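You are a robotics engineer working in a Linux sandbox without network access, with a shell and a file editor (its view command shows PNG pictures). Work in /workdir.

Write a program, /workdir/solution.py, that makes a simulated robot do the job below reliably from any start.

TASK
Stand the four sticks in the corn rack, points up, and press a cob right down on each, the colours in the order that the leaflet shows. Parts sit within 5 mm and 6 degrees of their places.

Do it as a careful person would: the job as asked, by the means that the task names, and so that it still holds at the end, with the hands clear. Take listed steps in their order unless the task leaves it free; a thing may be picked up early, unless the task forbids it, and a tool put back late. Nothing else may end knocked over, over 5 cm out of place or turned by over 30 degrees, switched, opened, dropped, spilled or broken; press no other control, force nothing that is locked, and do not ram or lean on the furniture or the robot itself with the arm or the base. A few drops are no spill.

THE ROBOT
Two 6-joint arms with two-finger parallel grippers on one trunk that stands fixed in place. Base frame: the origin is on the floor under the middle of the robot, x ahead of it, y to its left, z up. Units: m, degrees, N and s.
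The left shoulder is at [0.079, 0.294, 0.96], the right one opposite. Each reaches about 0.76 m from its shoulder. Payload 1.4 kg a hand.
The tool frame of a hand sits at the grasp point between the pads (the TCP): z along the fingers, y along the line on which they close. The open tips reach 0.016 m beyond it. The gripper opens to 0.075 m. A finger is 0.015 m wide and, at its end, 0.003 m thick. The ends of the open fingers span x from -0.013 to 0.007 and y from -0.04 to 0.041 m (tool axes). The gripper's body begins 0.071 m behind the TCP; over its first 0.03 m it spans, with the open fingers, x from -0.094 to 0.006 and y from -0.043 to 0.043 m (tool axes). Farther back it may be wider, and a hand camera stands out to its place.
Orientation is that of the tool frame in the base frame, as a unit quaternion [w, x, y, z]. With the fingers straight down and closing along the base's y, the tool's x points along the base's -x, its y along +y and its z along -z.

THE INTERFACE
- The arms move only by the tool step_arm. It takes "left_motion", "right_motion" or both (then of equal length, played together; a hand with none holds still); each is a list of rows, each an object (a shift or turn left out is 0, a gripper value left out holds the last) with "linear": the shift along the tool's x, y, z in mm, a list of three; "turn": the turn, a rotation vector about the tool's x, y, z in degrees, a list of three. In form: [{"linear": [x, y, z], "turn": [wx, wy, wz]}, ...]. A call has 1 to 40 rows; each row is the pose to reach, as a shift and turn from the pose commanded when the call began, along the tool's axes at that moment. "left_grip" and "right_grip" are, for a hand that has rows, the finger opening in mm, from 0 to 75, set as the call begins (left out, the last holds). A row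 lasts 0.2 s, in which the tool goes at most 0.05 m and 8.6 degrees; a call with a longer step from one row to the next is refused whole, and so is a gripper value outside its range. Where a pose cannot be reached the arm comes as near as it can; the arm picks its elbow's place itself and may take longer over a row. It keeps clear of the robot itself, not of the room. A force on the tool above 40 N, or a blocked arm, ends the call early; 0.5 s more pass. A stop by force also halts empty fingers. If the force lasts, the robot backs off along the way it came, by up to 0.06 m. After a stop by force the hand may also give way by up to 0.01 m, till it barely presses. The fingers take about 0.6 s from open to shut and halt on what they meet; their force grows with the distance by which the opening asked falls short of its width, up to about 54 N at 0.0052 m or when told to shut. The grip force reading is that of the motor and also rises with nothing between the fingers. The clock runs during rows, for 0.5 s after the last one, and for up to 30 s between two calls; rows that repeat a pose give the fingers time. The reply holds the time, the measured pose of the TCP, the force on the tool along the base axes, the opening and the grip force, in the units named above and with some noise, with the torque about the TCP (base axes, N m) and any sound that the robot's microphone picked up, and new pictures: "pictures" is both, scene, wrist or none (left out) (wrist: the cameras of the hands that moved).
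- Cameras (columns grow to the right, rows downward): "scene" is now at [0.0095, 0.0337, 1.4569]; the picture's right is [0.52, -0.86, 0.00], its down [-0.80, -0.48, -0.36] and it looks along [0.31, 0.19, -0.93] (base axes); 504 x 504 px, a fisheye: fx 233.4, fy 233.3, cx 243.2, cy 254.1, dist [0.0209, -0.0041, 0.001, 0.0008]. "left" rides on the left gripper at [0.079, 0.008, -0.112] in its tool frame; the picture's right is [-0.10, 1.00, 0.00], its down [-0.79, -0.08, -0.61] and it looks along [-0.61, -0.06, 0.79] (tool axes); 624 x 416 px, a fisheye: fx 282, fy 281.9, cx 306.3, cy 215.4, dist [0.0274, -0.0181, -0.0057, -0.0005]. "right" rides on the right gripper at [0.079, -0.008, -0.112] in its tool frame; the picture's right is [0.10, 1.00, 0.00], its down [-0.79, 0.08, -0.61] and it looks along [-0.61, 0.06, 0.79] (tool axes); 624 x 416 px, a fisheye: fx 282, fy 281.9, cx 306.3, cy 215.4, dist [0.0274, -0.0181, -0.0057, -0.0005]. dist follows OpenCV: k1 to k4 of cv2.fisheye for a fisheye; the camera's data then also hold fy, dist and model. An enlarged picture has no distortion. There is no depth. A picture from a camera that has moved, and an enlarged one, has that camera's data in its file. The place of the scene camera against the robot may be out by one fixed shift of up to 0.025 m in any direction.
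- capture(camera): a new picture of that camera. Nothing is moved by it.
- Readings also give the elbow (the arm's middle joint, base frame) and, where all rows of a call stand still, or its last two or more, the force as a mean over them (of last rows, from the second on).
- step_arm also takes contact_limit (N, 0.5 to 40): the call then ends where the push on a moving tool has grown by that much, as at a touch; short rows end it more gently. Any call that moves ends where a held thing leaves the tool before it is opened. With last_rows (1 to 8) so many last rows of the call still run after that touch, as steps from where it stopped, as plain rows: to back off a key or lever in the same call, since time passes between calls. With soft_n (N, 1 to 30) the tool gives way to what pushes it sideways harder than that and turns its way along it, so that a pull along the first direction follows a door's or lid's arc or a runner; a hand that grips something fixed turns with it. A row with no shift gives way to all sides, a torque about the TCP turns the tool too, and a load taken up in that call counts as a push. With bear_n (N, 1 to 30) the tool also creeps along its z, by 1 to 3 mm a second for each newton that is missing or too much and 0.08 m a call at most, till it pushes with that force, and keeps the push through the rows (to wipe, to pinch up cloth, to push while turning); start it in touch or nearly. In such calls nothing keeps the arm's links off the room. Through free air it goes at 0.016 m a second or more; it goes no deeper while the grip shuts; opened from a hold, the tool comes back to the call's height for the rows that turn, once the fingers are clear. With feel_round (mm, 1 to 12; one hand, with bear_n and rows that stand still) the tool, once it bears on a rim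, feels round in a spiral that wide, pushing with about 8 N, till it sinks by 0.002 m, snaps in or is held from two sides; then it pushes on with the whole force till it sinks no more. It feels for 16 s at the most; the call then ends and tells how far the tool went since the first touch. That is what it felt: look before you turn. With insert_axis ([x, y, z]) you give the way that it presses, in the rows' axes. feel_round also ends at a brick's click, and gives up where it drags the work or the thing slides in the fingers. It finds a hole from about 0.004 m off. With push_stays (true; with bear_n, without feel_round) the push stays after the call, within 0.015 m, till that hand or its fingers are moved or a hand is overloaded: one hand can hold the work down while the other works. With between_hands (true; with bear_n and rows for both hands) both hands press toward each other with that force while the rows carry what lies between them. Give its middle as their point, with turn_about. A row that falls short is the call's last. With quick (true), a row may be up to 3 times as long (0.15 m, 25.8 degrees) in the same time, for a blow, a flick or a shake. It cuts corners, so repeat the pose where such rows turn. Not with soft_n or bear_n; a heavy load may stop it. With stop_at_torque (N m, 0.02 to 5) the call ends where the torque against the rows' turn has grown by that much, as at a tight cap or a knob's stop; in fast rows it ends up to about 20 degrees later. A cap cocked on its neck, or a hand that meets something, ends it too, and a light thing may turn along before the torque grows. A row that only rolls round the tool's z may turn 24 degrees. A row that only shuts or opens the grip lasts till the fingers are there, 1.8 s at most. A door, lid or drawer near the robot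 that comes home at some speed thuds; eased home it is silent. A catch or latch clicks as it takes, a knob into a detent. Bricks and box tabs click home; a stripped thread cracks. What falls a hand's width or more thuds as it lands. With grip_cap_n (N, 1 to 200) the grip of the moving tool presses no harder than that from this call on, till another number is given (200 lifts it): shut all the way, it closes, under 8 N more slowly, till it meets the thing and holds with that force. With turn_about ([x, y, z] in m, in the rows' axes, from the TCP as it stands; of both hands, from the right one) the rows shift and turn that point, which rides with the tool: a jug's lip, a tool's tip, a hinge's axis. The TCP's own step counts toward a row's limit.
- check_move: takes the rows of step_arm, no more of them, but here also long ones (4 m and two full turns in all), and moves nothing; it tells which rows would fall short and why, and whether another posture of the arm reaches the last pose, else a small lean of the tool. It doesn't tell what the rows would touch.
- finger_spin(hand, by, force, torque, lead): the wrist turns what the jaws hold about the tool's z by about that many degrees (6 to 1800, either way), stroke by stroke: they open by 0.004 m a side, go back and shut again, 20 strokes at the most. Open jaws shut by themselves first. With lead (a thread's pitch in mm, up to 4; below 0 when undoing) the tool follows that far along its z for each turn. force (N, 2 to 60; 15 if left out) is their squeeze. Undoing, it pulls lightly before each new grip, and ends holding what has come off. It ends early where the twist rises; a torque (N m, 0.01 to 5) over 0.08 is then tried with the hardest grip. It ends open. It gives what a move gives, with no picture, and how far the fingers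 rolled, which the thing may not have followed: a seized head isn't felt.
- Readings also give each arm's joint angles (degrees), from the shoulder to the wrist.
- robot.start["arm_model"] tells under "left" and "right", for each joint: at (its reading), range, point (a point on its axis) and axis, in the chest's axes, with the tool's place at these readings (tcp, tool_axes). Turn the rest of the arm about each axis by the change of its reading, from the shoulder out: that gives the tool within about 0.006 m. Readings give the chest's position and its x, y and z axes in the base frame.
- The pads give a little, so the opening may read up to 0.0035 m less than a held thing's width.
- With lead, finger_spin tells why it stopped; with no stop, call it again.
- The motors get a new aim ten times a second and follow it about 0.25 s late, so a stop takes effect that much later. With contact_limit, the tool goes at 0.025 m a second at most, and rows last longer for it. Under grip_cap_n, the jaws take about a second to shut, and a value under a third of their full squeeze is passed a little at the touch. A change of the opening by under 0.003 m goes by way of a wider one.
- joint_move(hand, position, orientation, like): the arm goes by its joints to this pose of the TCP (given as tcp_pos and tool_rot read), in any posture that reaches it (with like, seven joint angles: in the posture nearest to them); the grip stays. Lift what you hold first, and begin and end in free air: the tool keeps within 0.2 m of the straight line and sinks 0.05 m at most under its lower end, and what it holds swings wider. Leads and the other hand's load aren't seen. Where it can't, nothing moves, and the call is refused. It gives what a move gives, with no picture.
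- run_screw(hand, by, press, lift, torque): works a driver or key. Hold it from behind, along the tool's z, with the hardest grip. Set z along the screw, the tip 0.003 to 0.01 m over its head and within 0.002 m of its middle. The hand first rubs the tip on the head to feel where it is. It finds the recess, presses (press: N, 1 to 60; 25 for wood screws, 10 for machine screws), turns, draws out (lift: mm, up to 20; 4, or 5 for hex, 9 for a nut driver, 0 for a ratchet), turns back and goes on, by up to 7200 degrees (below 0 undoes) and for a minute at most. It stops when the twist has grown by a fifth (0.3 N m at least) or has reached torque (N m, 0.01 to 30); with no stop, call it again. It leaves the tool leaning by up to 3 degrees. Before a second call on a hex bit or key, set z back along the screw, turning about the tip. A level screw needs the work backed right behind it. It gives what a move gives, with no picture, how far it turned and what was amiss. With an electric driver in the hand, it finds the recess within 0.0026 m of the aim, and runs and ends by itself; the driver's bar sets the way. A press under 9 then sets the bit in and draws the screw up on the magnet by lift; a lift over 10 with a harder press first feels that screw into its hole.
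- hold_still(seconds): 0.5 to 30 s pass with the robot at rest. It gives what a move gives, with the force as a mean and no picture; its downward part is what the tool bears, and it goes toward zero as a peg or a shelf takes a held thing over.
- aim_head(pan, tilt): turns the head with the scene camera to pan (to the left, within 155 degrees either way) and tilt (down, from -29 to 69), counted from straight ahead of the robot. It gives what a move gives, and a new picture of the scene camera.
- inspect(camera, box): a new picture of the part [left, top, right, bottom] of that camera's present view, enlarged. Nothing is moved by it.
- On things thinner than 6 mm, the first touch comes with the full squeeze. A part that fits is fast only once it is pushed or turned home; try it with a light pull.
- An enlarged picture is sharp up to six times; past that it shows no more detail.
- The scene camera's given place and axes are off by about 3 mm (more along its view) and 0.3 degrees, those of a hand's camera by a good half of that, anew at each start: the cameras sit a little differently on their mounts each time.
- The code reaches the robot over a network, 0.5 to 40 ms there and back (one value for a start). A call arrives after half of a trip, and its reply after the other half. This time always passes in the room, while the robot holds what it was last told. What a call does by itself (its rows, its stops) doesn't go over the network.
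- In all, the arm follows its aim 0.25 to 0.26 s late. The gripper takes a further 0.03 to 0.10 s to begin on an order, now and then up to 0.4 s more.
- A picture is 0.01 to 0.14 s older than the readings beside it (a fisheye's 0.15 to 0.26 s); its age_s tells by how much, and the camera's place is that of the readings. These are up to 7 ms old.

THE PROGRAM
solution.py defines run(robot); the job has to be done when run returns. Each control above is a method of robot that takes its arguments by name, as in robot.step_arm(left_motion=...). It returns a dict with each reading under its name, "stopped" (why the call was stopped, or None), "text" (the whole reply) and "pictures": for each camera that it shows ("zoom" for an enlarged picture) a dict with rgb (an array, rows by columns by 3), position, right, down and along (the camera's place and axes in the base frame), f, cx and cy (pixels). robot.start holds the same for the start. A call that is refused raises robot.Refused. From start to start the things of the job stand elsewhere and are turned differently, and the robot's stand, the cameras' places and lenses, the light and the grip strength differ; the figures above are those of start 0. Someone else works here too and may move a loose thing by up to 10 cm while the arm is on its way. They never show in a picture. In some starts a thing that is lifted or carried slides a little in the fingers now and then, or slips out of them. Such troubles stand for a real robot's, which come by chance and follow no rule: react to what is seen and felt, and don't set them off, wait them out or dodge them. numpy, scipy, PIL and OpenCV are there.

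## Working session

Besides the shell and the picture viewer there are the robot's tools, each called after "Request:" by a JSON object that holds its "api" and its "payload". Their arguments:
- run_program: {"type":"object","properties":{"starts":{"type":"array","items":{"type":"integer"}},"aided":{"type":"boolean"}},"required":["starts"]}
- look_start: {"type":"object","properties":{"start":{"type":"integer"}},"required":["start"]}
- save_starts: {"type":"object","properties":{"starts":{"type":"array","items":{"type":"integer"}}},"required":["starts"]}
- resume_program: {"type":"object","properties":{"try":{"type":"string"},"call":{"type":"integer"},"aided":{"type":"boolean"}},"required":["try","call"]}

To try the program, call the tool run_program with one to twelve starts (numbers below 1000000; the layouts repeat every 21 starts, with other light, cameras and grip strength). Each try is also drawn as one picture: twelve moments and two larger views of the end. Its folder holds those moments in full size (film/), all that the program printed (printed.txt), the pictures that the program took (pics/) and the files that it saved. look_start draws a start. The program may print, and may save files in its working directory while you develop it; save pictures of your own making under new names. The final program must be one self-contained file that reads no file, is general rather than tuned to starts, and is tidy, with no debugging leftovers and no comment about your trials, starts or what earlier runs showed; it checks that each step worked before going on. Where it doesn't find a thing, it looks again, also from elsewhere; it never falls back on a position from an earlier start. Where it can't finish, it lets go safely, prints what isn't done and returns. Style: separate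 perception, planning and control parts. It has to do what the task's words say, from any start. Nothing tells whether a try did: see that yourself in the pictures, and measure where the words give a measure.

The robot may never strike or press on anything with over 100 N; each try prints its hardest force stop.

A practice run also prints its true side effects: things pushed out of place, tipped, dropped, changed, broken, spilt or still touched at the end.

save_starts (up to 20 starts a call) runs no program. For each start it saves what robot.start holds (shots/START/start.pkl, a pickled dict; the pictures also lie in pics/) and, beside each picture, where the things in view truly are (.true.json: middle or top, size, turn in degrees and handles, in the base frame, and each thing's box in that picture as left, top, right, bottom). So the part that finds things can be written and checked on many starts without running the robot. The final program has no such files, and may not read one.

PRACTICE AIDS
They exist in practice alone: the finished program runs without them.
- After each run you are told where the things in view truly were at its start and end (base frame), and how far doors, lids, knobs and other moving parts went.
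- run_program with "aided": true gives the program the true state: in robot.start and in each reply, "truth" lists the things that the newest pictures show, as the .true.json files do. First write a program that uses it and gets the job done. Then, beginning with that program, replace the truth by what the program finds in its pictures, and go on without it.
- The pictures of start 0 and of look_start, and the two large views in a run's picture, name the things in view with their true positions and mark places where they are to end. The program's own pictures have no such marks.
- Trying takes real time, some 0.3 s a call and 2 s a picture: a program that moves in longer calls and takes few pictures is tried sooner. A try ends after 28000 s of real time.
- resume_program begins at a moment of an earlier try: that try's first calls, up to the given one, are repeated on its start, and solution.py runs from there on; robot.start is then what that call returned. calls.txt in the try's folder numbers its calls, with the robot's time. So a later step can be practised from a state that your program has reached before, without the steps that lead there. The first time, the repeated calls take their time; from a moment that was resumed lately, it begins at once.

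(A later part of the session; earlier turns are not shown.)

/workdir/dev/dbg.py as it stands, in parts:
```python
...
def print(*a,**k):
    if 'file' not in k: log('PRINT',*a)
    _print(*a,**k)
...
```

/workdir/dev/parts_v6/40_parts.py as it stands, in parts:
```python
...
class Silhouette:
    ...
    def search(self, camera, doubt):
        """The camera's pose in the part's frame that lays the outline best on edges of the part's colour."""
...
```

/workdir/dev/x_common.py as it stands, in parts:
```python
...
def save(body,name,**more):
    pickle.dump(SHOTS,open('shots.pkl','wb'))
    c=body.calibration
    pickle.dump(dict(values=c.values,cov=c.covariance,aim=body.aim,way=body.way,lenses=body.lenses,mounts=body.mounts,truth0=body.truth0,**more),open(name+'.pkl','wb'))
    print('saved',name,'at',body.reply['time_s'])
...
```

```bash
cut -c1-150 /workdir/runs/043_start311/log.txt
```

```text
811 1055s   1054.90 start 0.00 -0.00 w 64.5 TRUE [-5.  5.]3 [ 5. -5.]3 [-5. -5.]3 [-1.  3.]1
815 1061s   1060.70 stand-off -0.00 0.00 w 64.5 TRUE [-5.  5.]3 [ 5. -5.]3 [-5. -5.]3 [-1.  3.]1
819 1065s   approach left [ 0.   0.3 -0.4]
820 1065s   1065.00 round it 0.00 0.00 w 64.5 TRUE [-5.  5.]3 [ 5. -5.]3 [-5. -5.]3 [-1.  3.]1
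822 1066s   1066.10 idle 0.00 0.00 w 64.5 TRUE [-5.  5.]3 [ 5. -5.]3 [-5. -5.]3 [-1.  3.]1
824 1069s   1069.40 pinched -0.16 0.03 w 43.6 TRUE [-5.  4.]3 [ 5. -5.]3 [-6. -5.]3 [-2.  4.]2
826 1070s   1070.50 held -0.37 0.08 w 43.6 TRUE [-5.  4.]3 [ 5. -5.]3 [-6. -5.]3 [-2.  4.]2
828 1072s   1071.60 held -0.55 0.08 w 43.6 TRUE [-5.  4.]3 [ 5. -5.]3 [-6. -5.]3 [-2.  5.]2
830 1073s   1072.70 held -0.58 0.07 w 43.6 TRUE [-5.  4.]3 [ 5. -5.]3 [-6. -5.]3 [-2.  5.]2
832 1074s   1073.70 held -0.56 0.08 w 43.6 TRUE [-5.  4.]3 [ 5. -5.]3 [-6. -5.]3 [-2.  5.]2
834 1075s   1074.70 opened -0.56 0.08 w 63.4 TRUE [-5.  5.]3 [ 5. -5.]3 [-6. -5.]3 [-2.  5.]2
836 1076s   1075.80 free -0.56 0.08 w 63.4 TRUE [-5.  5.]3 [ 5. -5.]3 [-6. -5.]3 [-2.  5.]2
838 1077s   1076.80 free -0.56 0.08 w 63.4 TRUE [-5.  5.]3 [ 5. -5.]3 [-6. -5.]3 [-2.  5.]2
840 1078s   1077.90 free -0.56 0.08 w 63.4 TRUE [-5.  5.]3 [ 5. -5.]3 [-6. -5.]3 [-2.  5.]2
842 1079s   1079.00 free -0.56 0.08 w 63.4 TRUE [-5.  5.]3 [ 5. -5.]3 [-6. -5.]3 [-2.  5.]2
844 1080s   1080.00 free -0.56 0.08 w 63.4 TRUE [-5.  5.]3 [ 5. -5.]3 [-6. -5.]3 [-2.  5.]2
846 1081s   1081.10 free -0.56 0.08 w 63.4 TRUE [-5.  5.]3 [ 5. -5.]3 [-6. -5.]3 [-2.  5.]2
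848 1082s   1082.20 free -0.56 0.08 w 63.4 TRUE [-5.  5.]3 [ 5. -5.]3 [-6. -5.]3 [-2.  5.]2
850 1083s   1083.30 free -0.56 0.08 w 63.4 TRUE [-5.  5.]3 [ 5. -5.]3 [-6. -5.]3 [-2.  5.]2
852 1086s   1086.40 pinched -0.54 0.08 w 43.4 TRUE [-5.  4.]3 [ 5. -5.]3 [-6. -5.]3 [-3.  5.]2
854 1087s   1087.40 opened -0.54 0.08 w 63.5 TRUE [-5.  5.]3 [ 5. -5.]3 [-6. -5.]3 [-3.  5.]2
856 1088s   1088.50 free -0.53 0.08 w 63.5 TRUE [-5.  5.]3 [ 5. -5.]3 [-6. -5.]3 [-3.  5.]2
858 1090s   1089.60 free -0.54 0.08 w 63.5 TRUE [-5.  5.]3 [ 5. -5.]3 [-6. -5.]3 [-3.  5.]2
860 1091s   1090.60 free -0.53 0.08 w 63.5 TRUE [-5.  5.]3 [ 5. -5.]3 [-6. -5.]3 [-3.  5.]2
862 1092s   1091.70 free -0.53 0.08 w 63.5 TRUE [-5.  5.]3 [ 5. -5.]3 [-6. -5.]3 [-3.  5.]2
864 1093s   1092.80 free -0.53 0.08 w 63.5 TRUE [-5.  5.]3 [ 5. -5.]3 [-6. -5.]3 [-3.  5.]2
866 1094s   1093.90 free -0.53 0.08 w 63.5 TRUE [-5.  5.]3 [ 5. -5.]3 [-6. -5.]3 [-3.  5.]2
868 1096s   1096.10 pinched 10 -0.52 0.08 w 43.5 TRUE [-5.  4.]3 [ 5. -5.]3 [-6. -5.]3 [-3.  5.]3
870 1097s   1097.00 opened -0.52 0.08 w 64.4 TRUE [-5.  5.]3 [ 5. -5.]3 [-6. -5.]3 [-3.  5.]3
872 1098s   1098.10 free -0.52 0.08 w 64.4 TRUE [-5.  5.]3 [ 5. -5.]3 [-6. -5.]3 [-3.  5.]3
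874 1099s   1099.20 free -0.52 0.08 w 64.4 TRUE [-5.  5.]3 [ 5. -5.]3 [-6. -5.]3 [-3.  5.]3
876 1100s   1100.20 free -0.53 0.08 w 64.4 TRUE [-5.  5.]3 [ 5. -5.]3 [-6. -5.]3 [-3.  5.]3
878 1101s   1101.30 free -0.53 0.08 w 64.4 TRUE [-5.  5.]3 [ 5. -5.]3 [-6. -5.]3 [-3.  5.]3
880 1102s   1102.40 free -0.52 0.08 w 64.4 TRUE [-5.  5.]3 [ 5. -5.]3 [-6. -5.]3 [-3.  5.]3
882 1104s   1103.50 free -0.52 0.08 w 64.4 TRUE [-5.  5.]3 [ 5. -5.]3 [-6. -5.]3 [-3.  5.]3
882 1104s end, real 117s
```

```bash
cd /workdir/runs/042_start311; grep " fit0" log.txt | grep -v '\*' | cut -c1-60 | tr '\n' ';'; python3 - <<'EOF'
from PIL import Image
import re
ks=[int(re.search(r'fit(\d+)',l)[1]) for l in open('log.txt') if ' fit0' in l and '*' not in l]
sel=[ks[i] for i in (0,1,2,3,5,6,12,13,14)]
m=Image.new('RGB',(3*440,3*440))
for i,k in enumerate(sel): m.paste(Image.open('fit%03d.jpg'%k).resize((440,440)),(i%3*440,i//3*440))
m.save('/workdir/pics/m1.png'); print(sel)
EOF
```

```text
829 1088s     fit005 l m0.63 purple cob 1.00/240 [-0. -0.  0;839 1098s     fit006 l m0.63 purple cob 0.99/240 [-0. -0.  0;862 1135s     fit011 l m0.43 white cob 1.00/240 [-0.  0.  0.;868 1139s     fit012 l m0.47 white cob 0.98/240 [-0.  0.  0.;874 1147s     fit013 l m0.48 white cob 0.99/232 [-0.  0.  0.;897 1181s     fit018 l m0.90 yellow cob 1.00/240 [-0. -0.  0;911 1197s     fit019 l m0.74 yellow cob 1.00/240 [-0. -0.  0;921 1210s     fit020 l m0.74 yellow cob 1.00/240 [-0. -0.  0;944 1244s     fit025 l m0.63 purple cob 0.99/240 [-0. -0.  0;958 1259s     fit026 l m0.63 purple cob 1.00/240 [-0. -0.  0;981 1297s     fit031 l m0.63 purple cob 1.00/240 [-0. -0.  0;991 1306s     fit032 l m0.62 purple cob 1.00/240 [-0. -0.  0;1015 1336s     fit037 r m0.68 red cob 0.95/240 [-0. -0. -0. ;1029 1352s     fit038 r m0.60 red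 cob 0.93/224 [ 0. -0. -0. ;1035 1360s     fit039 r m0.59 red cob 0.92/222 [ 0. -0. -0. ;1062 1406s     fit044 l m0.65 purple cob 1.00/240 [-0. -0.  ;1076 1422s     fit045 l m0.60 purple cob 0.99/236 [-0. -0.  ;1080 1426s     fit046 l m0.60 purple cob 0.99/234 [-0. -0.  ;1103 1463s     fit051 l m0.41 white cob 1.00/240 [-0. -0.  0;1113 1473s     fit052 l m0.50 white cob 0.93/235 [-0. -0.  0;1136 1505s     fit057 r m0.69 red cob 0.98/232 [-0. -0. -0. ;1146 1514s     fit058 r m0.55 red cob 1.00/217 [-0. -0. -0. ;1154 1525s     fit059 r m0.55 red cob 0.99/217 [-0. -0. -0. ;1181 1562s     fit064 l m0.65 purple cob 1.00/240 [-0.  0.  ;1191 1572s     fit065 l m0.61 purple cob 0.99/240 [-0. -0.  ;1201 1585s     fit066 l m0.60 purple cob 0.99/240 [-0. -0.  ;[5, 6, 11, 12, 18, 19, 37, 38, 39]
```

View /workdir/pics/m1.png

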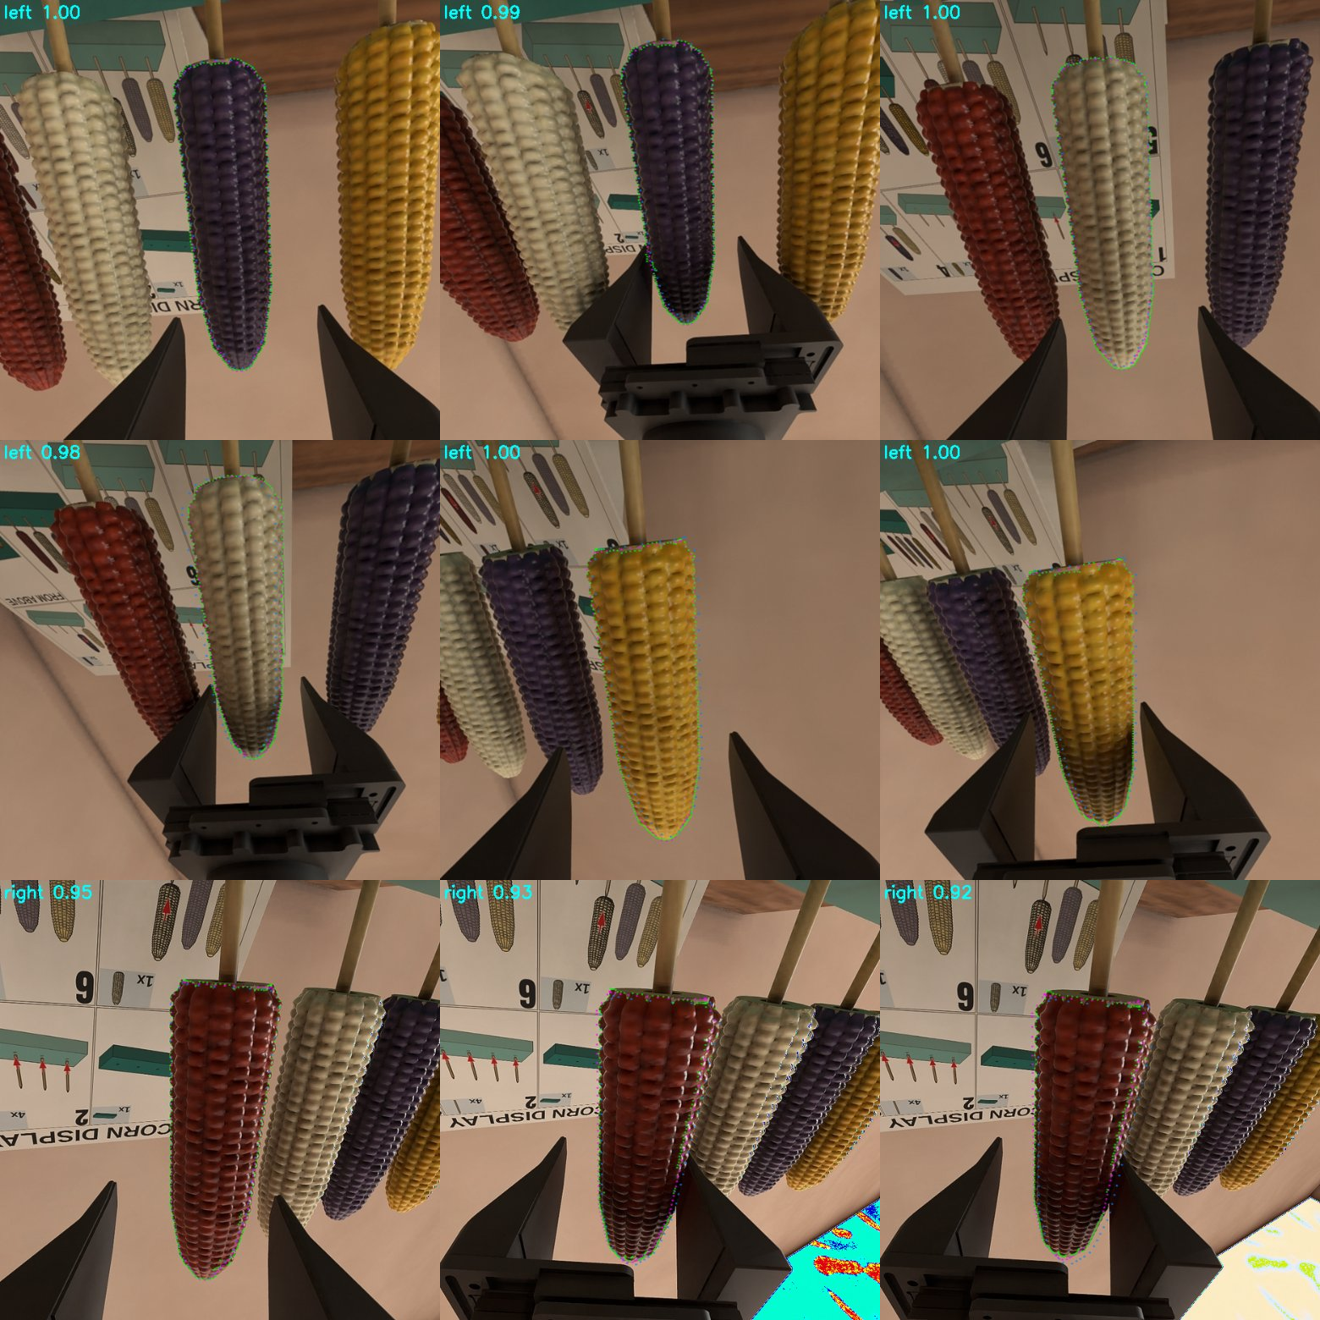

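```bash
cd /workdir/dev; ls; wc -l parts/*.py; cat build.sh; df -h /workdir | tail -1
```

```text
base.py
build.sh
c6.py
cal.pkl
cal2.pkl
calfit.py
calfit2.py
calfit3.py
calfit4.py
calfit5.py
casts.pkl
dbg.py
e1.py
e10.py
e2.py
e3.py
e4.py
e5.py
e6.py
e7.py
e8.py
e9.py
ed1.py
exp1.py
exp2.py
exp3.py
exp4.py
feas.py
inject.py
kin0.py
lastpics.py
layouts.py
ld.py
lib.py
mont.py
ov.py
parts
parts_v1
parts_v2
parts_v3
parts_v4
parts_v5
parts_v6
plot.py
rackfit0.py
rackfit1.py
scn.py
st.py
stack.py
t1.py
t2.py
t_a.py
t_b.py
t_cal.py
t_cast.py
t_far.py
t_fit.py
t_foot.py
t_leaf.py
t_lean.py
t_pick.py
t_plan.py
t_prof.py
t_s.py
t_spot.py
t_tow.py
t_v.py
t_viv.py
tab.py
track.py
x10.py
x11.py
x12.py
x13.py
x5.py
x6.py
x7.py
x8.py
x9.py
x_cobs.py
x_common.py
x_lean.py
   208 parts/10_geometry.py
   102 parts/20_things.py
   365 parts/30_view.py
   277 parts/40_parts.py
   152 parts/45_table.py
   273 parts/50_room.py
   290 parts/55_grips.py
   282 parts/60_body.py
   324 parts/70_scout.py
   463 parts/80_job.py
  2736 total
#!/bin/bash
# build.sh [extra files]: parts + extras -> solution.py
cd /workdir/dev; cat parts/*.py "$@" > ../solution.py; python3 -m py_compile ../solution.py && wc -l ../solution.py
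/dev/vda        252G   22G   60G  27% /
```

```bash
cd /workdir/dev; cat parts/80_job.py
```

```text
# ======================================================================================
# Control: the job
# ======================================================================================

ATTEMPTS = 12               # for each part
SETBACKS = (Trouble, np.linalg.LinAlgError)
RIGHT_DOWN = 0.004          # a part seen higher than this over its place is not right down


@dataclass(frozen=True)
class Entry:
    """How a kind of part is set in."""
    tolerance: float        # of its foot's way into the mouth
    doubt: float            # with which the cameras may tell that way
    pushes: tuple           # in N; it gets the next one till it snaps home


ENTRY = {STICK: Entry(0.0005, 0.0007, (4.0,)), COB: Entry(0.0014, 0.0025, (9.0, 11.0, 13.0))}
POISE = 0.007               # a part is lined up with its foot so high over the mouth


@dataclass
class Aim:
    """What the cameras tell of the way into a hole or on to a stick, by the working arm's readings."""
    mouth: np.ndarray           # the point at which the held part's foot has to enter
    home: np.ndarray            # where its foot has to end
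    up: np.ndarray
    doubt: float                # of the foot's place beside the mouth


def poised(tool, seat, foot, axis):
    """The tool pose, near this one, that holds a part with its foot at a point and along an axis."""
    part = tool @ seat
    return pose_of(foot, swing(part[:3, 2], axis) @ part[:3, :3]) @ inverse(seat)


class Job:
    """Takes the parts, one after the other, from where they lie to their places."""

    def __init__(self, robot):
        self.body = Body(robot)
        self.site = Site(self.body)
        self.origin = None              # the part last picked up, as it lay
        self.pressed = set()            # the places of the cobs that are right down
        self.attempts = Counter()       # by place
        self.setbacks = defaultdict(Counter)        # by place, and by the hand that was to set the part in
        self.rack_home = None           # where the rack stood before it was drawn nearer
        self.tow = None                 # the hole by which, and the shift by which, it has to be drawn nearer

    def left_to_do(self):
        """The places, as shape and number of the hole, that are not done yet."""
        return ([(STICK, number) for number in self.site.empty_holes()]
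                + [(COB, number) for number in HOLE_NUMBERS if (COB, number) not in self.pressed])

    def next_place(self):
        if self.tow and self.tow[0] in self.site.empty_holes():
            return STICK, self.tow[0]
        return next(iter(self.left_to_do()), None)

    def holder(self):
        return next((hand for hand in HANDS if self.body.load[hand]), None)

    def prepare(self):
        """Survey the table; if that fails, begin again with the head turned otherwise. Returns whether it worked."""
        for head_turn in HEAD_TURNS:
            try:
                self.site.survey(head_turn)
                self.review(None)
                return True
            except SETBACKS as trouble:
                print(f"survey: {trouble}")
                self.site = Site(self.body)
        return False

    def work(self):
        """Fill the places in their order, with a look at the result after each; a step that fails is tried again."""
        place, failed = self.next_place(), False
        while place and self.attempts[place] < ATTEMPTS:
            self.attempts[place] += 1
            try:
                if failed:
                    self.recover(place)
                if place == self.next_place():
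                    self.supply(*place)
                    self.site.park(*HANDS)
                    self.review(None)
                place, failed = self.next_place(), False
            except SETBACKS as trouble:
                print(f"{place[0].name} {place[1] + 1}: {trouble}")
                failed = True

    def review(self, unsure):
        """Look at the rack; a cob that is not seen right down has to be done again."""
        offsets = self.site.take_stock(unsure)
        self.pressed = {place for place in self.pressed if place in offsets and offsets[place][2] < RIGHT_DOWN}
        self.tow = self.needed_tow()

    def needed_tow(self):
        """How to draw the rack nearer if a place that is left to do is out of reach, or back again afterwards."""
        site, places = self.site, self.left_to_do()
        room, stretch = site.room(without=list(site.placed.values())), stretches(site.rack)
        needed = [number for _, number in places]
        far = [site.wanted(shape, number) for shape, number in places if stretch[number] > EASY_REACH]
        if any(plan_hold(room, part)[2] < 0.1 for part in far):
            self.rack_home = site.rack if self.rack_home is None else self.rack_home
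        elif (self.rack_home is None or not needed or apart(self.rack_home, site.rack) < 0.035
              or stretches(self.rack_home)[needed].max() > EASY_REACH + 0.02):
            return None
        handles = [number for number in np.flatnonzero(stretch < EASY_REACH) if (COB, number) not in site.placed]
        return plan_tow(room, site.rack, self.rack_home, handles, needed)

    def get_clear(self):
        """Take the hands out of any tight spot, an empty one first, and park them."""
        body = self.body
        for hand in sorted(HANDS, key=lambda hand: body.load[hand] is not None):
            if not body.holds(hand):
                body.load[hand] = None
                body.relax(hand)
                if body.opening(hand) < 0.05:
                    body.grip(hand, body.opening(hand) + 0.015)
            if self.site.room(hand).clearance(hand, body.joints(hand), body.opening(hand), body.load[hand]) < 0.015:
                self.site.draw_back(hand)
        self.site.park(*HANDS)

    def recover(self, place):
        """After a failed step, find out anew where everything is."""
        self.get_clear()
        self.review(None if self.holder() else place)
        self.site.search_table()
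        if self.holder() and (self.attempts[place] % 3 == 0 or place != self.next_place()):
            self.lay_down(self.holder())

    def wind_up(self):
        """Leave the hands empty and clear, and tell what is not done."""
        try:
            self.get_clear()
            if self.holder():
                self.lay_down(self.holder())
        except Trouble as trouble:
            print(trouble)
        for shape, number in self.left_to_do():
            print(f"not done: {shape.name} {number + 1}")

    def supply(self, shape, number):
        """Bring the right part to its place at a hole."""
        site, wanted = self.site, self.site.wanted(shape, number)
        if self.tow and (STICK, self.tow[0]) in site.placed:
            return self.draw_rack(*self.tow)
        if (shape, number) in site.placed:
            return self.press_again(number)
        stick = [site.placed[STICK, number]] if shape is COB else []
        setbacks = self.setbacks[shape, number]
        if self.holder() is None:
            self.fetch(wanted, stick, setbacks, whim=0.4 * (self.attempts[shape, number] // 3))
        hand = self.hand_on(Route(site.room(without=stick), shape, wanted.pose, setbacks))
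        setbacks[hand] += 1
        return self.set_in(hand, number, wanted, stick)

    def hand_on(self, route):
        """Pass the held part between the hands for as long as that gives a better hold; returns its holder."""
        for _ in range(4):
            hand = self.holder()
            load = self.body.load[hand]
            direct, onward = (rate(hand, inverse(load.seat)[None]).max() for rate in (route.direct, route.onward))
            if direct + 0.2 > onward:
                return hand
            if onward == -np.inf:
                break
            self.pass_over(hand, route)
        self.lay_down(self.holder())
        raise Trouble(f"the {load.part} needs another grip")

    # ---- picking up and laying down

    def fetch(self, wanted, stick, setbacks, whim):
        site = self.site
        for part in site.find(wanted.colour):
            route = Route(site.room(without=stick + [part]), part.shape, wanted.pose, setbacks)
            if pick := self.home_in(part, route, whim + 0.4 * site.misses(part)):
                return self.pick_up(part, pick)
        raise Trouble(f"the {wanted} is out of reach")

    def home_in(self, part, route, whim):
        """Bring a hand before a lying part, till its camera finds it as thought; returns the pick, if there is one."""
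        site = self.site
        for _ in range(3):
            pick = plan_pick(site.room_round(part), part, route, whim)
            if pick is None:
                return None
            site.park(OTHER[pick.hand])
            self.body.grip(pick.hand, WIDE_OPEN)
            site.go(pick.hand, solve_joints(pick.hand, backed(part.pose @ pick.grip, STAND_OFF)))
            if site.look_again(part, pick.hand) < 0.02:
                return pick
        raise Trouble(f"it is not clear how the {part} lies")

    def close_on(self, hand, part):
        """Shut the fingers; if they don't find the part between them, open them again."""
        self.body.grip(hand, 0.0)
        if not 1.1 * part.shape.radius < self.body.opening(hand) < 2 * part.shape.radius + 0.004:
            self.body.grip(hand, HANDLING[part.shape].opening)
            raise Trouble(f"the {hand} hand missed the {part}")

    def reach(self, hand, tool):
        """Take the open fingers straight to a pose round a part; returns how far they stay from it."""
        body, ahead = self.body, tool[:3, 2]
        self.site.glide(hand, backed(tool, 0.045))
        body.approach(hand, backed(tool, 0.035), ahead, 0.0015)
        for longest in (0.045, 0.008):
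            missing = (tool[:3, 3] - body.pose(hand)[:3, 3]) @ ahead
            if missing > 0.002:
                body.feed(hand, min(missing - 0.0005, longest) * ahead, stride=0.007)
        return apart(tool, body.pose(hand))

    def reach_down(self, part, pick):
        """Take the fingers round a lying part; where they land on something beside it, try with them closer."""
        body, site, hand = self.body, self.site, pick.hand
        for opening in (pick.opening, HANDLING[part.shape].least_opening):
            tool = above_table(part.pose @ pick.grip, opening, site.room_round(part).table)
            body.grip(hand, opening)
            if self.reach(hand, tool) < 0.008:
                return
            site.glide(hand, backed(tool, STAND_OFF))
        raise Trouble(f"something keeps the {hand} hand from the {part}")

    def pick_up(self, part, pick):
        body, site, hand = self.body, self.site, pick.hand
        try:
            self.reach_down(part, pick)
            self.close_on(hand, part)
        except Trouble:
            site.missed.append(part.middle)
            raise
        site.lying.remove(part)
        self.origin = replace(part)
        body.set_load(hand, Load(part, inverse(body.pose(hand)) @ part.pose))
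        site.draw_back(hand)
        self.look_at_load(hand, [hand])

    def lay_down(self, hand):
        body, site, load = self.body, self.site, self.body.load[hand]
        tool = plan_lay_down(site.room(hand), hand, load, self.origin)
        site.go(hand, solve_joints(hand, shifted(tool, HOVER * Z)))
        site.glide(hand, tool, stride=0.008)
        site.lying.append(body.held(hand))
        body.set_load(hand, None)
        body.grip(hand, HANDLING[load.part.shape].opening)
        site.draw_back(hand)
        site.park(hand)

    # ---- held parts

    def fit_load(self, hand, views, others=(), anchors=None):
        """Fit other parts, and a hand's load, to views of which one is that hand's; the load's seat is renewed."""
        self.site.check_move(hand, None)
        load, tool, fits = self.body.load[hand], self.body.pose(hand), []
        seat = pinched(load.seat)

        def credit(fit):
            slid = apart(fit.pose(hand) @ inverse(seat), tool)
            return fit.agreement() + 0.1 * (fit is fits[0]) - 3 * slid

        for looseness, order in ((1.0, views), (3.0, views[::-1]), (5.0, views)):
            guess = Guess(replace(load.part, pose=tool @ seat), held_doubt(seat, looseness), hand)
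            fit = Fit(order, [*others, guess], self.site.hidden, anchors)
            if not fits or Load(load.part, inverse(tool) @ fit.pose(hand)).touches_pads():
                fits.append(fit)
            if fits[-1].agreement() > (0.82 if len(views) > 1 else 0.6):
                break
        fit = max(fits, key=credit)
        if fit.agreement() > 0.6:
            load.seat = inverse(tool) @ fit.pose(hand)
        elif len(views) > 1:
            raise Trouble(f"the {load.part} in the {hand} hand cannot be made out")
        return fit

    def look_at_load(self, hand, cameras):
        ends = self.body.held(hand).ends
        return self.fit_load(hand, [self.body.look(camera, ends, margin=0.25) for camera in cameras])

    def pass_over(self, giver, route):
        body, site, taker = self.body, self.site, OTHER[giver]
        load = body.load[giver]
        part, opening = load.part, HANDLING[load.part.shape].opening
        place = np.array([np.clip(self.origin.middle[0] + 0.04, 0.42, 0.52), 0.0, site.rack[2, 3] + 0.17])
        q, grip = plan_hand_over(site.room(), giver, load, route, place)
        site.park(taker)
        site.go(giver, q)
        body.grip(taker, WIDE_OPEN)
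        site.go(taker, solve_joints(taker, backed(body.held(giver).pose @ grip, STAND_OFF)))
        fit = self.look_at_load(giver, [giver, taker])
        if fit.agreement(taker) < 0.6:
            raise Trouble(f"the {taker} hand does not see the {part}")
        if hand_gaps(part.shape, inverse(load.seat), grip) < 0.003:
            raise Trouble(f"the {part} has slid too far to be passed as planned")
        pose, giving = fit.pose(taker), body.pose(giver)
        body.grip(taker, opening)
        if self.reach(taker, pose @ grip) > 0.007 or apart(giving, body.pose(giver)) > 0.006:
            raise Trouble(f"the hands are in each other's way at the {part}")
        site.check_move(giver, None)
        self.close_on(taker, part)
        body.set_load(giver, None)
        body.set_load(taker, Load(part, inverse(body.pose(taker)) @ pose))
        body.grip(giver, opening)
        site.draw_back(giver)
        self.look_at_load(taker, [taker, giver])

    # ---- setting in

    def take_aim(self, hand, number, stick, cameras, jolted):
        """Measure the held part against its hole, or against its stick, which leans more once it has been jolted."""
        body, site = self.body, self.site
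        part, hole = body.held(hand), site.hole(number)
        sought = np.r_[part.ends, [hole + 0.02 * Z * (1 if stick else -1)]]
        views = [body.look(camera, sought, margin=0.12) for camera in cameras]
        others = [Guess(other, pose_doubt(0.0007, (1.5 if jolted else 0.6) * DEG, -STICK.seat / 2)) for other in stick]
        anchors = {view: marks for view in views if not stick and (marks := find_hole(view, hole))}
        fit = self.fit_load(hand, views, others, anchors)

        def mouth(state=None):
            return apply(fit.part_pose(others[0], state), STICK.length * Z) if stick else hole

        home = apply(fit.part_pose(others[0]), -STICK.seat / 2 * Z) - STICK.seat / 2 * Z if stick else hole
        doubt = fit.doubt_of(lambda state: (fit.part_pose(fit.guesses[-1], state)[:3, 3] - mouth(state))[:2])
        frame = fit.frame(hand)
        return Aim(apply(frame, mouth()), apply(frame, home + part.shape.seat * Z), frame[:3, 2],
                   np.sqrt(np.trace(doubt)))

    def post_watch(self, hand, number, stick, eyes):
        """Send the other hand to where it sees the hole, or the stick's point, from another side than these eyes."""
        body, site, helper = self.body, self.site, OTHER[hand]
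        mouth = site.hole(number) + (STICK.length + STICK.seat if stick else 0.0) * Z
        load = body.load[hand]
        stages = [poised(body.pose(hand), load.seat, mouth + height * Z, Z) for height in (0.03, 0.0, -0.04)]
        balls = [arm_balls(hand, solve_joints(hand, stage), WIDE_OPEN) for stage in stages]
        room = replace(site.room(without=stick), other_arm=tuple(map(np.concatenate, zip(*balls))))
        wanted = mouth + np.outer(np.linspace(-0.08 if stick else 0, load.part.shape.length, 14), Z)
        body.grip(helper, WIDE_OPEN)
        site.go_to_any(helper, watch_postures(room, helper, mouth + np.outer([0.002, 0.012], Z), wanted, eyes))

    def line_up(self, hand, number, stick, failures):
        """Bring the held part's foot just over the mouth, on the line along which the shoulder will lower it."""
        body, load = self.body, self.body.load[hand]
        entry = ENTRY[load.part.shape]
        stray = (failures > 1) * 1.5 * entry.tolerance * heading(np.float64(2.4 * failures))
        cameras = [hand, OTHER[hand]] + ["scene"] * bool(stick)
        eyes = [apply(body.pose(hand), CAMERA_SEAT[hand])]
        self.post_watch(hand, number, stick, eyes)
        self.site.check_rack()
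        for look in range(10):
            aim = self.take_aim(hand, number, stick, cameras, failures > 0)
            part, target = body.held(hand), aim.mouth + stray - 0.0005 * aim.up
            way = shoulder_swing(hand, body.pose(hand), load.seat[:3, 3])
            height = (part.at(0) - target) @ aim.up
            aside = np.linalg.norm(part.at(0) - height * way / (way @ aim.up) - target)
            sure = aim.doubt < entry.doubt * (2.2 if len(eyes) > 2 else 1.0)
            if (look and sure and aside < entry.tolerance * (1 + look / 4) and 0.001 < height < POISE + 0.005
                    and angle_between(part.axis, aim.up) < 2 * DEG):
                return aim
            if look and not sure:
                if "scene" in cameras:
                    eyes.append(apply(body.pose(OTHER[hand]), CAMERA_SEAT[OTHER[hand]]))
                    self.post_watch(hand, number, stick, eyes)
                cameras = [hand, OTHER[hand], "scene"]
            over = target + (POISE + 0.003 * (not sure)) * way / (way @ aim.up)
            body.approach(hand, poised(body.pose(hand), load.seat, over, aim.up), -aim.up, 0.7 * entry.tolerance,
                          load.seat[:3, 3], rounds=4)
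        raise Trouble(f"the {load.part} cannot be lined up")

    def enter(self, hand, aim):
        """Lower the part's foot into the mouth; if it lands beside it, lift it again."""
        body, seat, over = self.body, self.body.load[hand].seat, self.body.pose(hand)
        body.dip(hand, seat[:3, 3], (body.held(hand).at(0) - aim.mouth) @ aim.up + 0.003)
        body.feed(hand, -0.012 * aim.up, stride=0.002)
        self.site.check_move(hand, None)
        entered = (aim.mouth - body.held(hand).at(0)) @ aim.up > 0.0075
        if not entered:
            self.site.glide(hand, shifted(over, 0.005 * aim.up), stride=0.01)
        return entered

    def press(self, hand):
        """Push the held part down; returns whether it was heard to snap home."""
        body, load, snaps = self.body, self.body.load[hand], self.body.snaps
        for force in ENTRY[load.part.shape].pushes:
            if body.snaps == snaps:
                body.push(hand, -force * Z, load.seat[:3, 3])
        return body.snaps > snaps

    def let_go(self, hand):
        shape, self.body.load[hand] = self.body.load[hand].part.shape, None
        self.body.grip(hand, HANDLING[shape].opening)
        self.site.draw_back(hand)

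    def set_in(self, hand, number, wanted, stick):
        body, site, load = self.body, self.site, self.body.load[hand]
        tools, _ = best_placing(site.room(without=stick), hand, inverse(load.seat)[None], wanted.shape, wanted.pose)
        site.park(OTHER[hand])
        site.go(hand, solve_joints(hand, shifted(tools[0], HOVER * Z)))
        for failures in range(6):
            aim = self.line_up(hand, number, stick, failures)
            if self.enter(hand, aim):
                break
        else:
            raise Trouble(f"the {wanted} does not go in")
        home = poised(body.pose(hand), load.seat, aim.home, aim.up)
        body.feed(hand, home[:3, 3] - body.pose(hand)[:3, 3])
        snapped = self.press(hand)
        if not snapped and (body.held(hand).at(0) - aim.home) @ aim.up > 0.006:
            site.glide(hand, shifted(home, 0.052 * aim.up), stride=0.008)
            raise Trouble(f"the {wanted} does not go right down")
        site.placed[wanted.shape, number] = wanted
        if stick and snapped:
            self.pressed.add((COB, number))
        self.let_go(hand)

    # ---- parts that stand in the rack

    def take_hold(self, shape, number):
        """Close a hand on a part that stands in the rack; returns that hand."""
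        body, site = self.body, self.site
        if self.holder():
            self.lay_down(self.holder())
        part = site.placed[shape, number]
        hand, tool, score = plan_hold(site.room(without=[part, site.placed[STICK, number]]), part)
        if score <= 0:
            raise Trouble(f"the {part} is out of reach")
        body.grip(hand, WIDE_OPEN)
        site.go(hand, solve_joints(hand, backed(tool, STAND_OFF)))
        fit = site.fit_standing(part, [site.look_at_rack(hand), site.look_at_rack("scene")])
        if fit is None:
            raise Trouble(f"the {part} is not seen in the rack")
        seen = fit.pose(hand)
        body.grip(hand, HANDLING[shape].opening)
        if self.reach(hand, seen @ inverse(part.pose) @ tool) > 0.008:
            raise Trouble(f"something keeps the {hand} hand from the {part}")
        self.close_on(hand, part)
        body.load[hand] = Load(replace(part), inverse(body.pose(hand)) @ seen)
        return hand

    def press_again(self, number):
        """Press down a cob that is on its stick already."""
        hand = self.take_hold(COB, number)
        self.press(hand)
        self.pressed.add((COB, number))
        self.let_go(hand)

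    def draw_rack(self, number, shift):
        """Slide the rack by one of its sticks."""
        body, hand = self.body, self.take_hold(STICK, number)
        goal = body.pose(hand)[:3, 3] + shift
        for _ in range(3):
            missing = goal - body.pose(hand)[:3, 3]
            if np.linalg.norm(missing) > 0.003 and apart(body.read_pose(hand), body.aim[hand]) < LONGEST_LEAD:
                body.feed(hand, missing, stride=0.003)
        self.press(hand)
        self.let_go(hand)


def run(robot):
    job = Job(robot)
    if job.prepare():
        job.work()
    job.wind_up()
```

```bash
cd /workdir/dev; cat x_cobs.py x_lean.py x12.py; cat /tmp/sim.py
```

```text
# ---------------------------------------------------------------- experiment: watch the cobs
def load_job(robot, path, done=True):
    job, CALLS[0] = pickle.load(open(path, 'rb')); job.body.robot = robot; JOB[0] = job
    job.body.reply = {**job.body.reply, **{k: v for k, v in robot.start.items() if k.startswith(('left', 'right', 'time'))}}
    if done:
        for n in HOLE_NUMBERS: job.site.placed[COB, n] = job.site.wanted(COB, n); job.pressed.add((COB, n))
        job.site.lying = []
        for h in HANDS: job.body.resync(h)
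    return job
def true_offsets(job):
    T = job.body.robot.truth; r = next((t for t in T if t['name'] == 'corn rack'), None)
    if r is None: return ''
    R = pose_of(np.array(r['centre']), turn(2, r['yaw'] * DEG)); out = []
    for n in HOLE_NUMBERS:
        t = next((t for t in T if t['name'].startswith(job.site.order[n])), None)
        if t: out.append('%s%s' % ((np.array(t['centre']) - apply(R, RACK_HOLES[n]))[:2] * 1000, t['tilt']))
    return 'TRUE ' + ' '.join(out)
def peek(job, what):
    job.body.look('scene', apply(job.site.rack, RACK_SPACE), margin=0.05); log('   ', what, true_offsets(job))
def lean_doubt():
    return pose_doubt([0.0003, 0.0003, 0.0003], 2 * DEG, STICK.seat / 2 - COB.seat)
def side_postures(room, hand, rack):
    azimuth, elevation, distance, ahead = combinations(np.arange(10, 61, 5) * DEG, np.arange(15, 46, 6) * DEG, (0.36, 0.42, 0.48), np.array([13, 18]) * DEG)
    target, normal = apply(rack, 0.12 * Z), np.arctan2(rack[1, 1], rack[0, 1])
    q = solve_joints(hand, viewpoint(hand, target, distance, normal - SIGN[hand] * azimuth, elevation, ahead))
    order = np.argsort(np.abs(azimuth - 45 * DEG) + 0.3 * elevation + np.abs(distance - 0.42) - 0.1 * ahead)
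    q = q[order]; good = (joint_room(q) > 5 * DEG) & (room.clearance(hand, q, WIDE_OPEN) > 0.04)
    if good.any(): k = order[good][0]; log('  side', hand, azimuth[k] / DEG, elevation[k] / DEG, distance[k])
    return unlike(q[good])
NV = [0]
def leans(job):
    site = job.site
    cameras = [hand for hand in HANDS if site.go_to_any(hand, side_postures(site.room(hand), hand, site.rack))] + ['scene']
    looks = [site.look_at_rack(c) for c in cameras]; out = []
    NV[0] += 1; pickle.dump((looks, site.placed, job.body.robot.truth, site.rack, site.room(), {h: (job.body.joints(h), job.body.opening(h)) for h in HANDS}), open('views%03d.pkl' % NV[0], 'wb'))
    for number in HOLE_NUMBERS:
        part = site.placed[COB, number]
        fit = Fit([v for v, _ in looks], [Guess(part, lean_doubt())], site.hidden, {v: m for v, m in looks if m})
        out.append(replace(part, pose=fit.pose()))
    log('  leans', NV[0], *[(p.middle - site.placed[COB, n].middle)[:2] * 1000 for n, p in enumerate(out)], true_offsets(job))
    return out
CAP = 8
def peek(job, what):
    job.body.look('scene', apply(job.site.rack, RACK_SPACE), margin=0.05); log('   ', what, true_offsets(job))
def lean_doubt():
    return pose_doubt([0.0003, 0.0003, 0.0003], 2 * DEG, STICK.seat / 2 - COB.seat)
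def side_postures(room, hand, rack):
    azimuth, elevation, distance, ahead = combinations(np.arange(10, 61, 5) * DEG, np.arange(15, 46, 6) * DEG, (0.36, 0.42, 0.48), np.array([13, 18]) * DEG)
    target, normal = apply(rack, 0.12 * Z), np.arctan2(rack[1, 1], rack[0, 1])
    q = solve_joints(hand, viewpoint(hand, target, distance, normal - SIGN[hand] * azimuth, elevation, ahead))
    order = np.argsort(np.abs(azimuth - 45 * DEG) + 0.3 * elevation + np.abs(distance - 0.42) - 0.1 * ahead)
    q = q[order]; good = (joint_room(q) > 5 * DEG) & (room.clearance(hand, q, WIDE_OPEN) > 0.04)
    if good.any(): k = order[good][0]; log('  side', hand, azimuth[k] / DEG, elevation[k] / DEG, distance[k])
    return unlike(q[good])
NV = [0]
def leans(job):
    site = job.site
    cameras = [hand for hand in HANDS if site.go_to_any(hand, side_postures(site.room(hand), hand, site.rack))] + ['scene']
    looks = [site.look_at_rack(c) for c in cameras]; out = []
    NV[0] += 1; pickle.dump((looks, site.placed, job.body.robot.truth, site.rack, site.room(), {h: (job.body.joints(h), job.body.opening(h)) for h in HANDS}), open('views%03d.pkl' % NV[0], 'wb'))
    for number in HOLE_NUMBERS:
        part = site.placed[COB, number]
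        fit = Fit([v for v, _ in looks], [Guess(part, lean_doubt())], site.hidden, {v: m for v, m in looks if m})
        out.append(replace(part, pose=fit.pose()))
    log('  leans', NV[0], *[(p.middle - site.placed[COB, n].middle)[:2] * 1000 for n, p in enumerate(out)], true_offsets(job))
    return out
CAP = 8
def shove(job, number, leaning):
    body, site = job.body, job.site
    part, stick = site.placed[COB, number], site.placed[STICK, number]
    hand, tool, score = plan_hold(site.room(without=[part, stick]), part)
    lean = (leaning.middle - part.middle) * [1, 1, 0]; local = lean @ site.rack[:3, :3]
    goal = site.rack[:3, :3] @ (0.0016 * np.sign(local) * np.where(np.abs(local) > 0.0029, -1, 1))
    log('straighten', number, hand, 'grip', (inverse(part.pose) @ tool)[:3, 3] * 1000, 'dir', tool[:3, 2] * 100, 'goal', goal[:2] * 1000)
    k = (tool[2, 3] - stick.at(0)[2]) / (part.middle[2] - stick.at(0)[2])
    along = unit(tool[:3, 2] * [1, 1, 0]); travel = k * along * ((goal - lean) @ along)
    start = shifted(tool, k * goal - travel)
    site.park(OTHER[hand]); body.grip(hand, 0.064)
    site.go(hand, solve_joints(hand, backed(start, STAND_OFF)))
    for look in range(3):
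        view = body.look(hand, leaning.ends, margin=0.15)
        fit = Fit([view], [Guess(leaning, pose_doubt(0.0002, 0.1 * DEG, 0.0))], site.hidden)
        pose = fit.frame(hand) @ start; miss = difference(body.pose(hand), pose)[:3]
        log('    seen miss', miss * 1000, 'frame', (pose[:3, 3] - start[:3, 3]) @ tool[:3, :3] * 1000)
        if look and abs(miss[1]) < 0.0005: break
        if not look: site.glide(hand, backed(pose, 0.03)); site.glide(hand, pose)
        body.approach(hand, pose, unit(travel), 0.0005, rounds=4)
    p0 = body.pose(hand)[:3, 3]; a = body.aim[hand]; aims = [a, shifted(a, travel / 2), shifted(a, travel)]
    body.reply = body.call('step_arm', **{f'{hand}_grip': 0.0, 'grip_cap_n': CAP, **body.motion(hand, aims)}); body.aim[hand] = aims[-1]
    w, F, t0, moved = body.opening(hand), body.reply[hand + '_grasp_force'], body.reply['time_s'], body.pose(hand)[:3, 3] - p0
    body.reply = body.call('step_arm', **{f'{hand}_grip': 64, 'grip_cap_n': 200, **body.motion(hand, aims[-1:])})
    log('    travel', travel * 1000, 'moved', moved * 1000, 'w %.1f F %.1f t %.2f' % (w * 1000, F, body.reply['time_s'] - t0))
    site.glide(hand, backed(body.pose(hand), STAND_OFF))
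def _run(robot):
    job = load_job(robot, '/workdir/runs/039_start311/state_cob3_810.pkl'); site = job.site
    for k in range(10):
        cobs = leans(job); d = [np.linalg.norm((p.middle - site.placed[COB, n].middle)[:2]) for n, p in enumerate(cobs)]
        if max(d) < 0.0043: break
        shove(job, int(np.argmax(d)), cobs[np.argmax(d)])
    site.park(*HANDS); peek(job, 'end')
import numpy as np
r=np.random.default_rng(0); c=.69
def grow(m,g): 
    u=(np.abs(m)-c)/.77; return np.sign(m)*np.minimum(c+1e-3+.77*u*g,5.4)
def place(old,x):
    s=np.sign(old); f=(3-abs(old))/3.34*s
    side=np.sign(x-f); rest=3-3.34*f*side
    return side*min(max(rest,x*side,c+.05),5.4)
def trial(sig,g,over,thr,policy,cap=20):
    m=5.4*r.choice([-1,1],(4,2)); n=0
    while n<cap:
        seen=m+r.normal(0,.3,(4,2)); d=np.linalg.norm(seen,axis=1)
        if d.max()<thr: break
        k=d.argmax(); old=m[k].copy(); s=np.sign(seen[k]); a=np.abs(seen[k]); G=g
        flip=a>(2.9 if policy==0 else 2.3)
        if policy==1 and (flip&(a<4.3)).any(): old=np.where(flip,5.4*s,old); G=g*g; n+=1
        if policy==2: flip[:]=True; old=5.4*s; G=g**1.4
        m=grow(m,G); n+=1
        x=np.where(flip,-s,s)*over+r.normal(0,sig,2)
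        m[k]=[place(o,v) for o,v in zip(old,x)]
    return n,np.linalg.norm(m,axis=1).max()
for sig in (.5,.8):
  for g in (1.12,1.23):
   for pol in (0,1,2):
    out=[]
    for over in (1.3,1.6,1.9):
        R=np.array([trial(sig,g,over,4.4,pol) for _ in range(300)]); out.append('%.1f: med %2d p90 %2d ok %.2f'%(over,np.median(R[:,0]),np.percentile(R[:,0],90),(R[:,1]<5).mean()))
    print(sig,g,pol,' | '.join(out))
```

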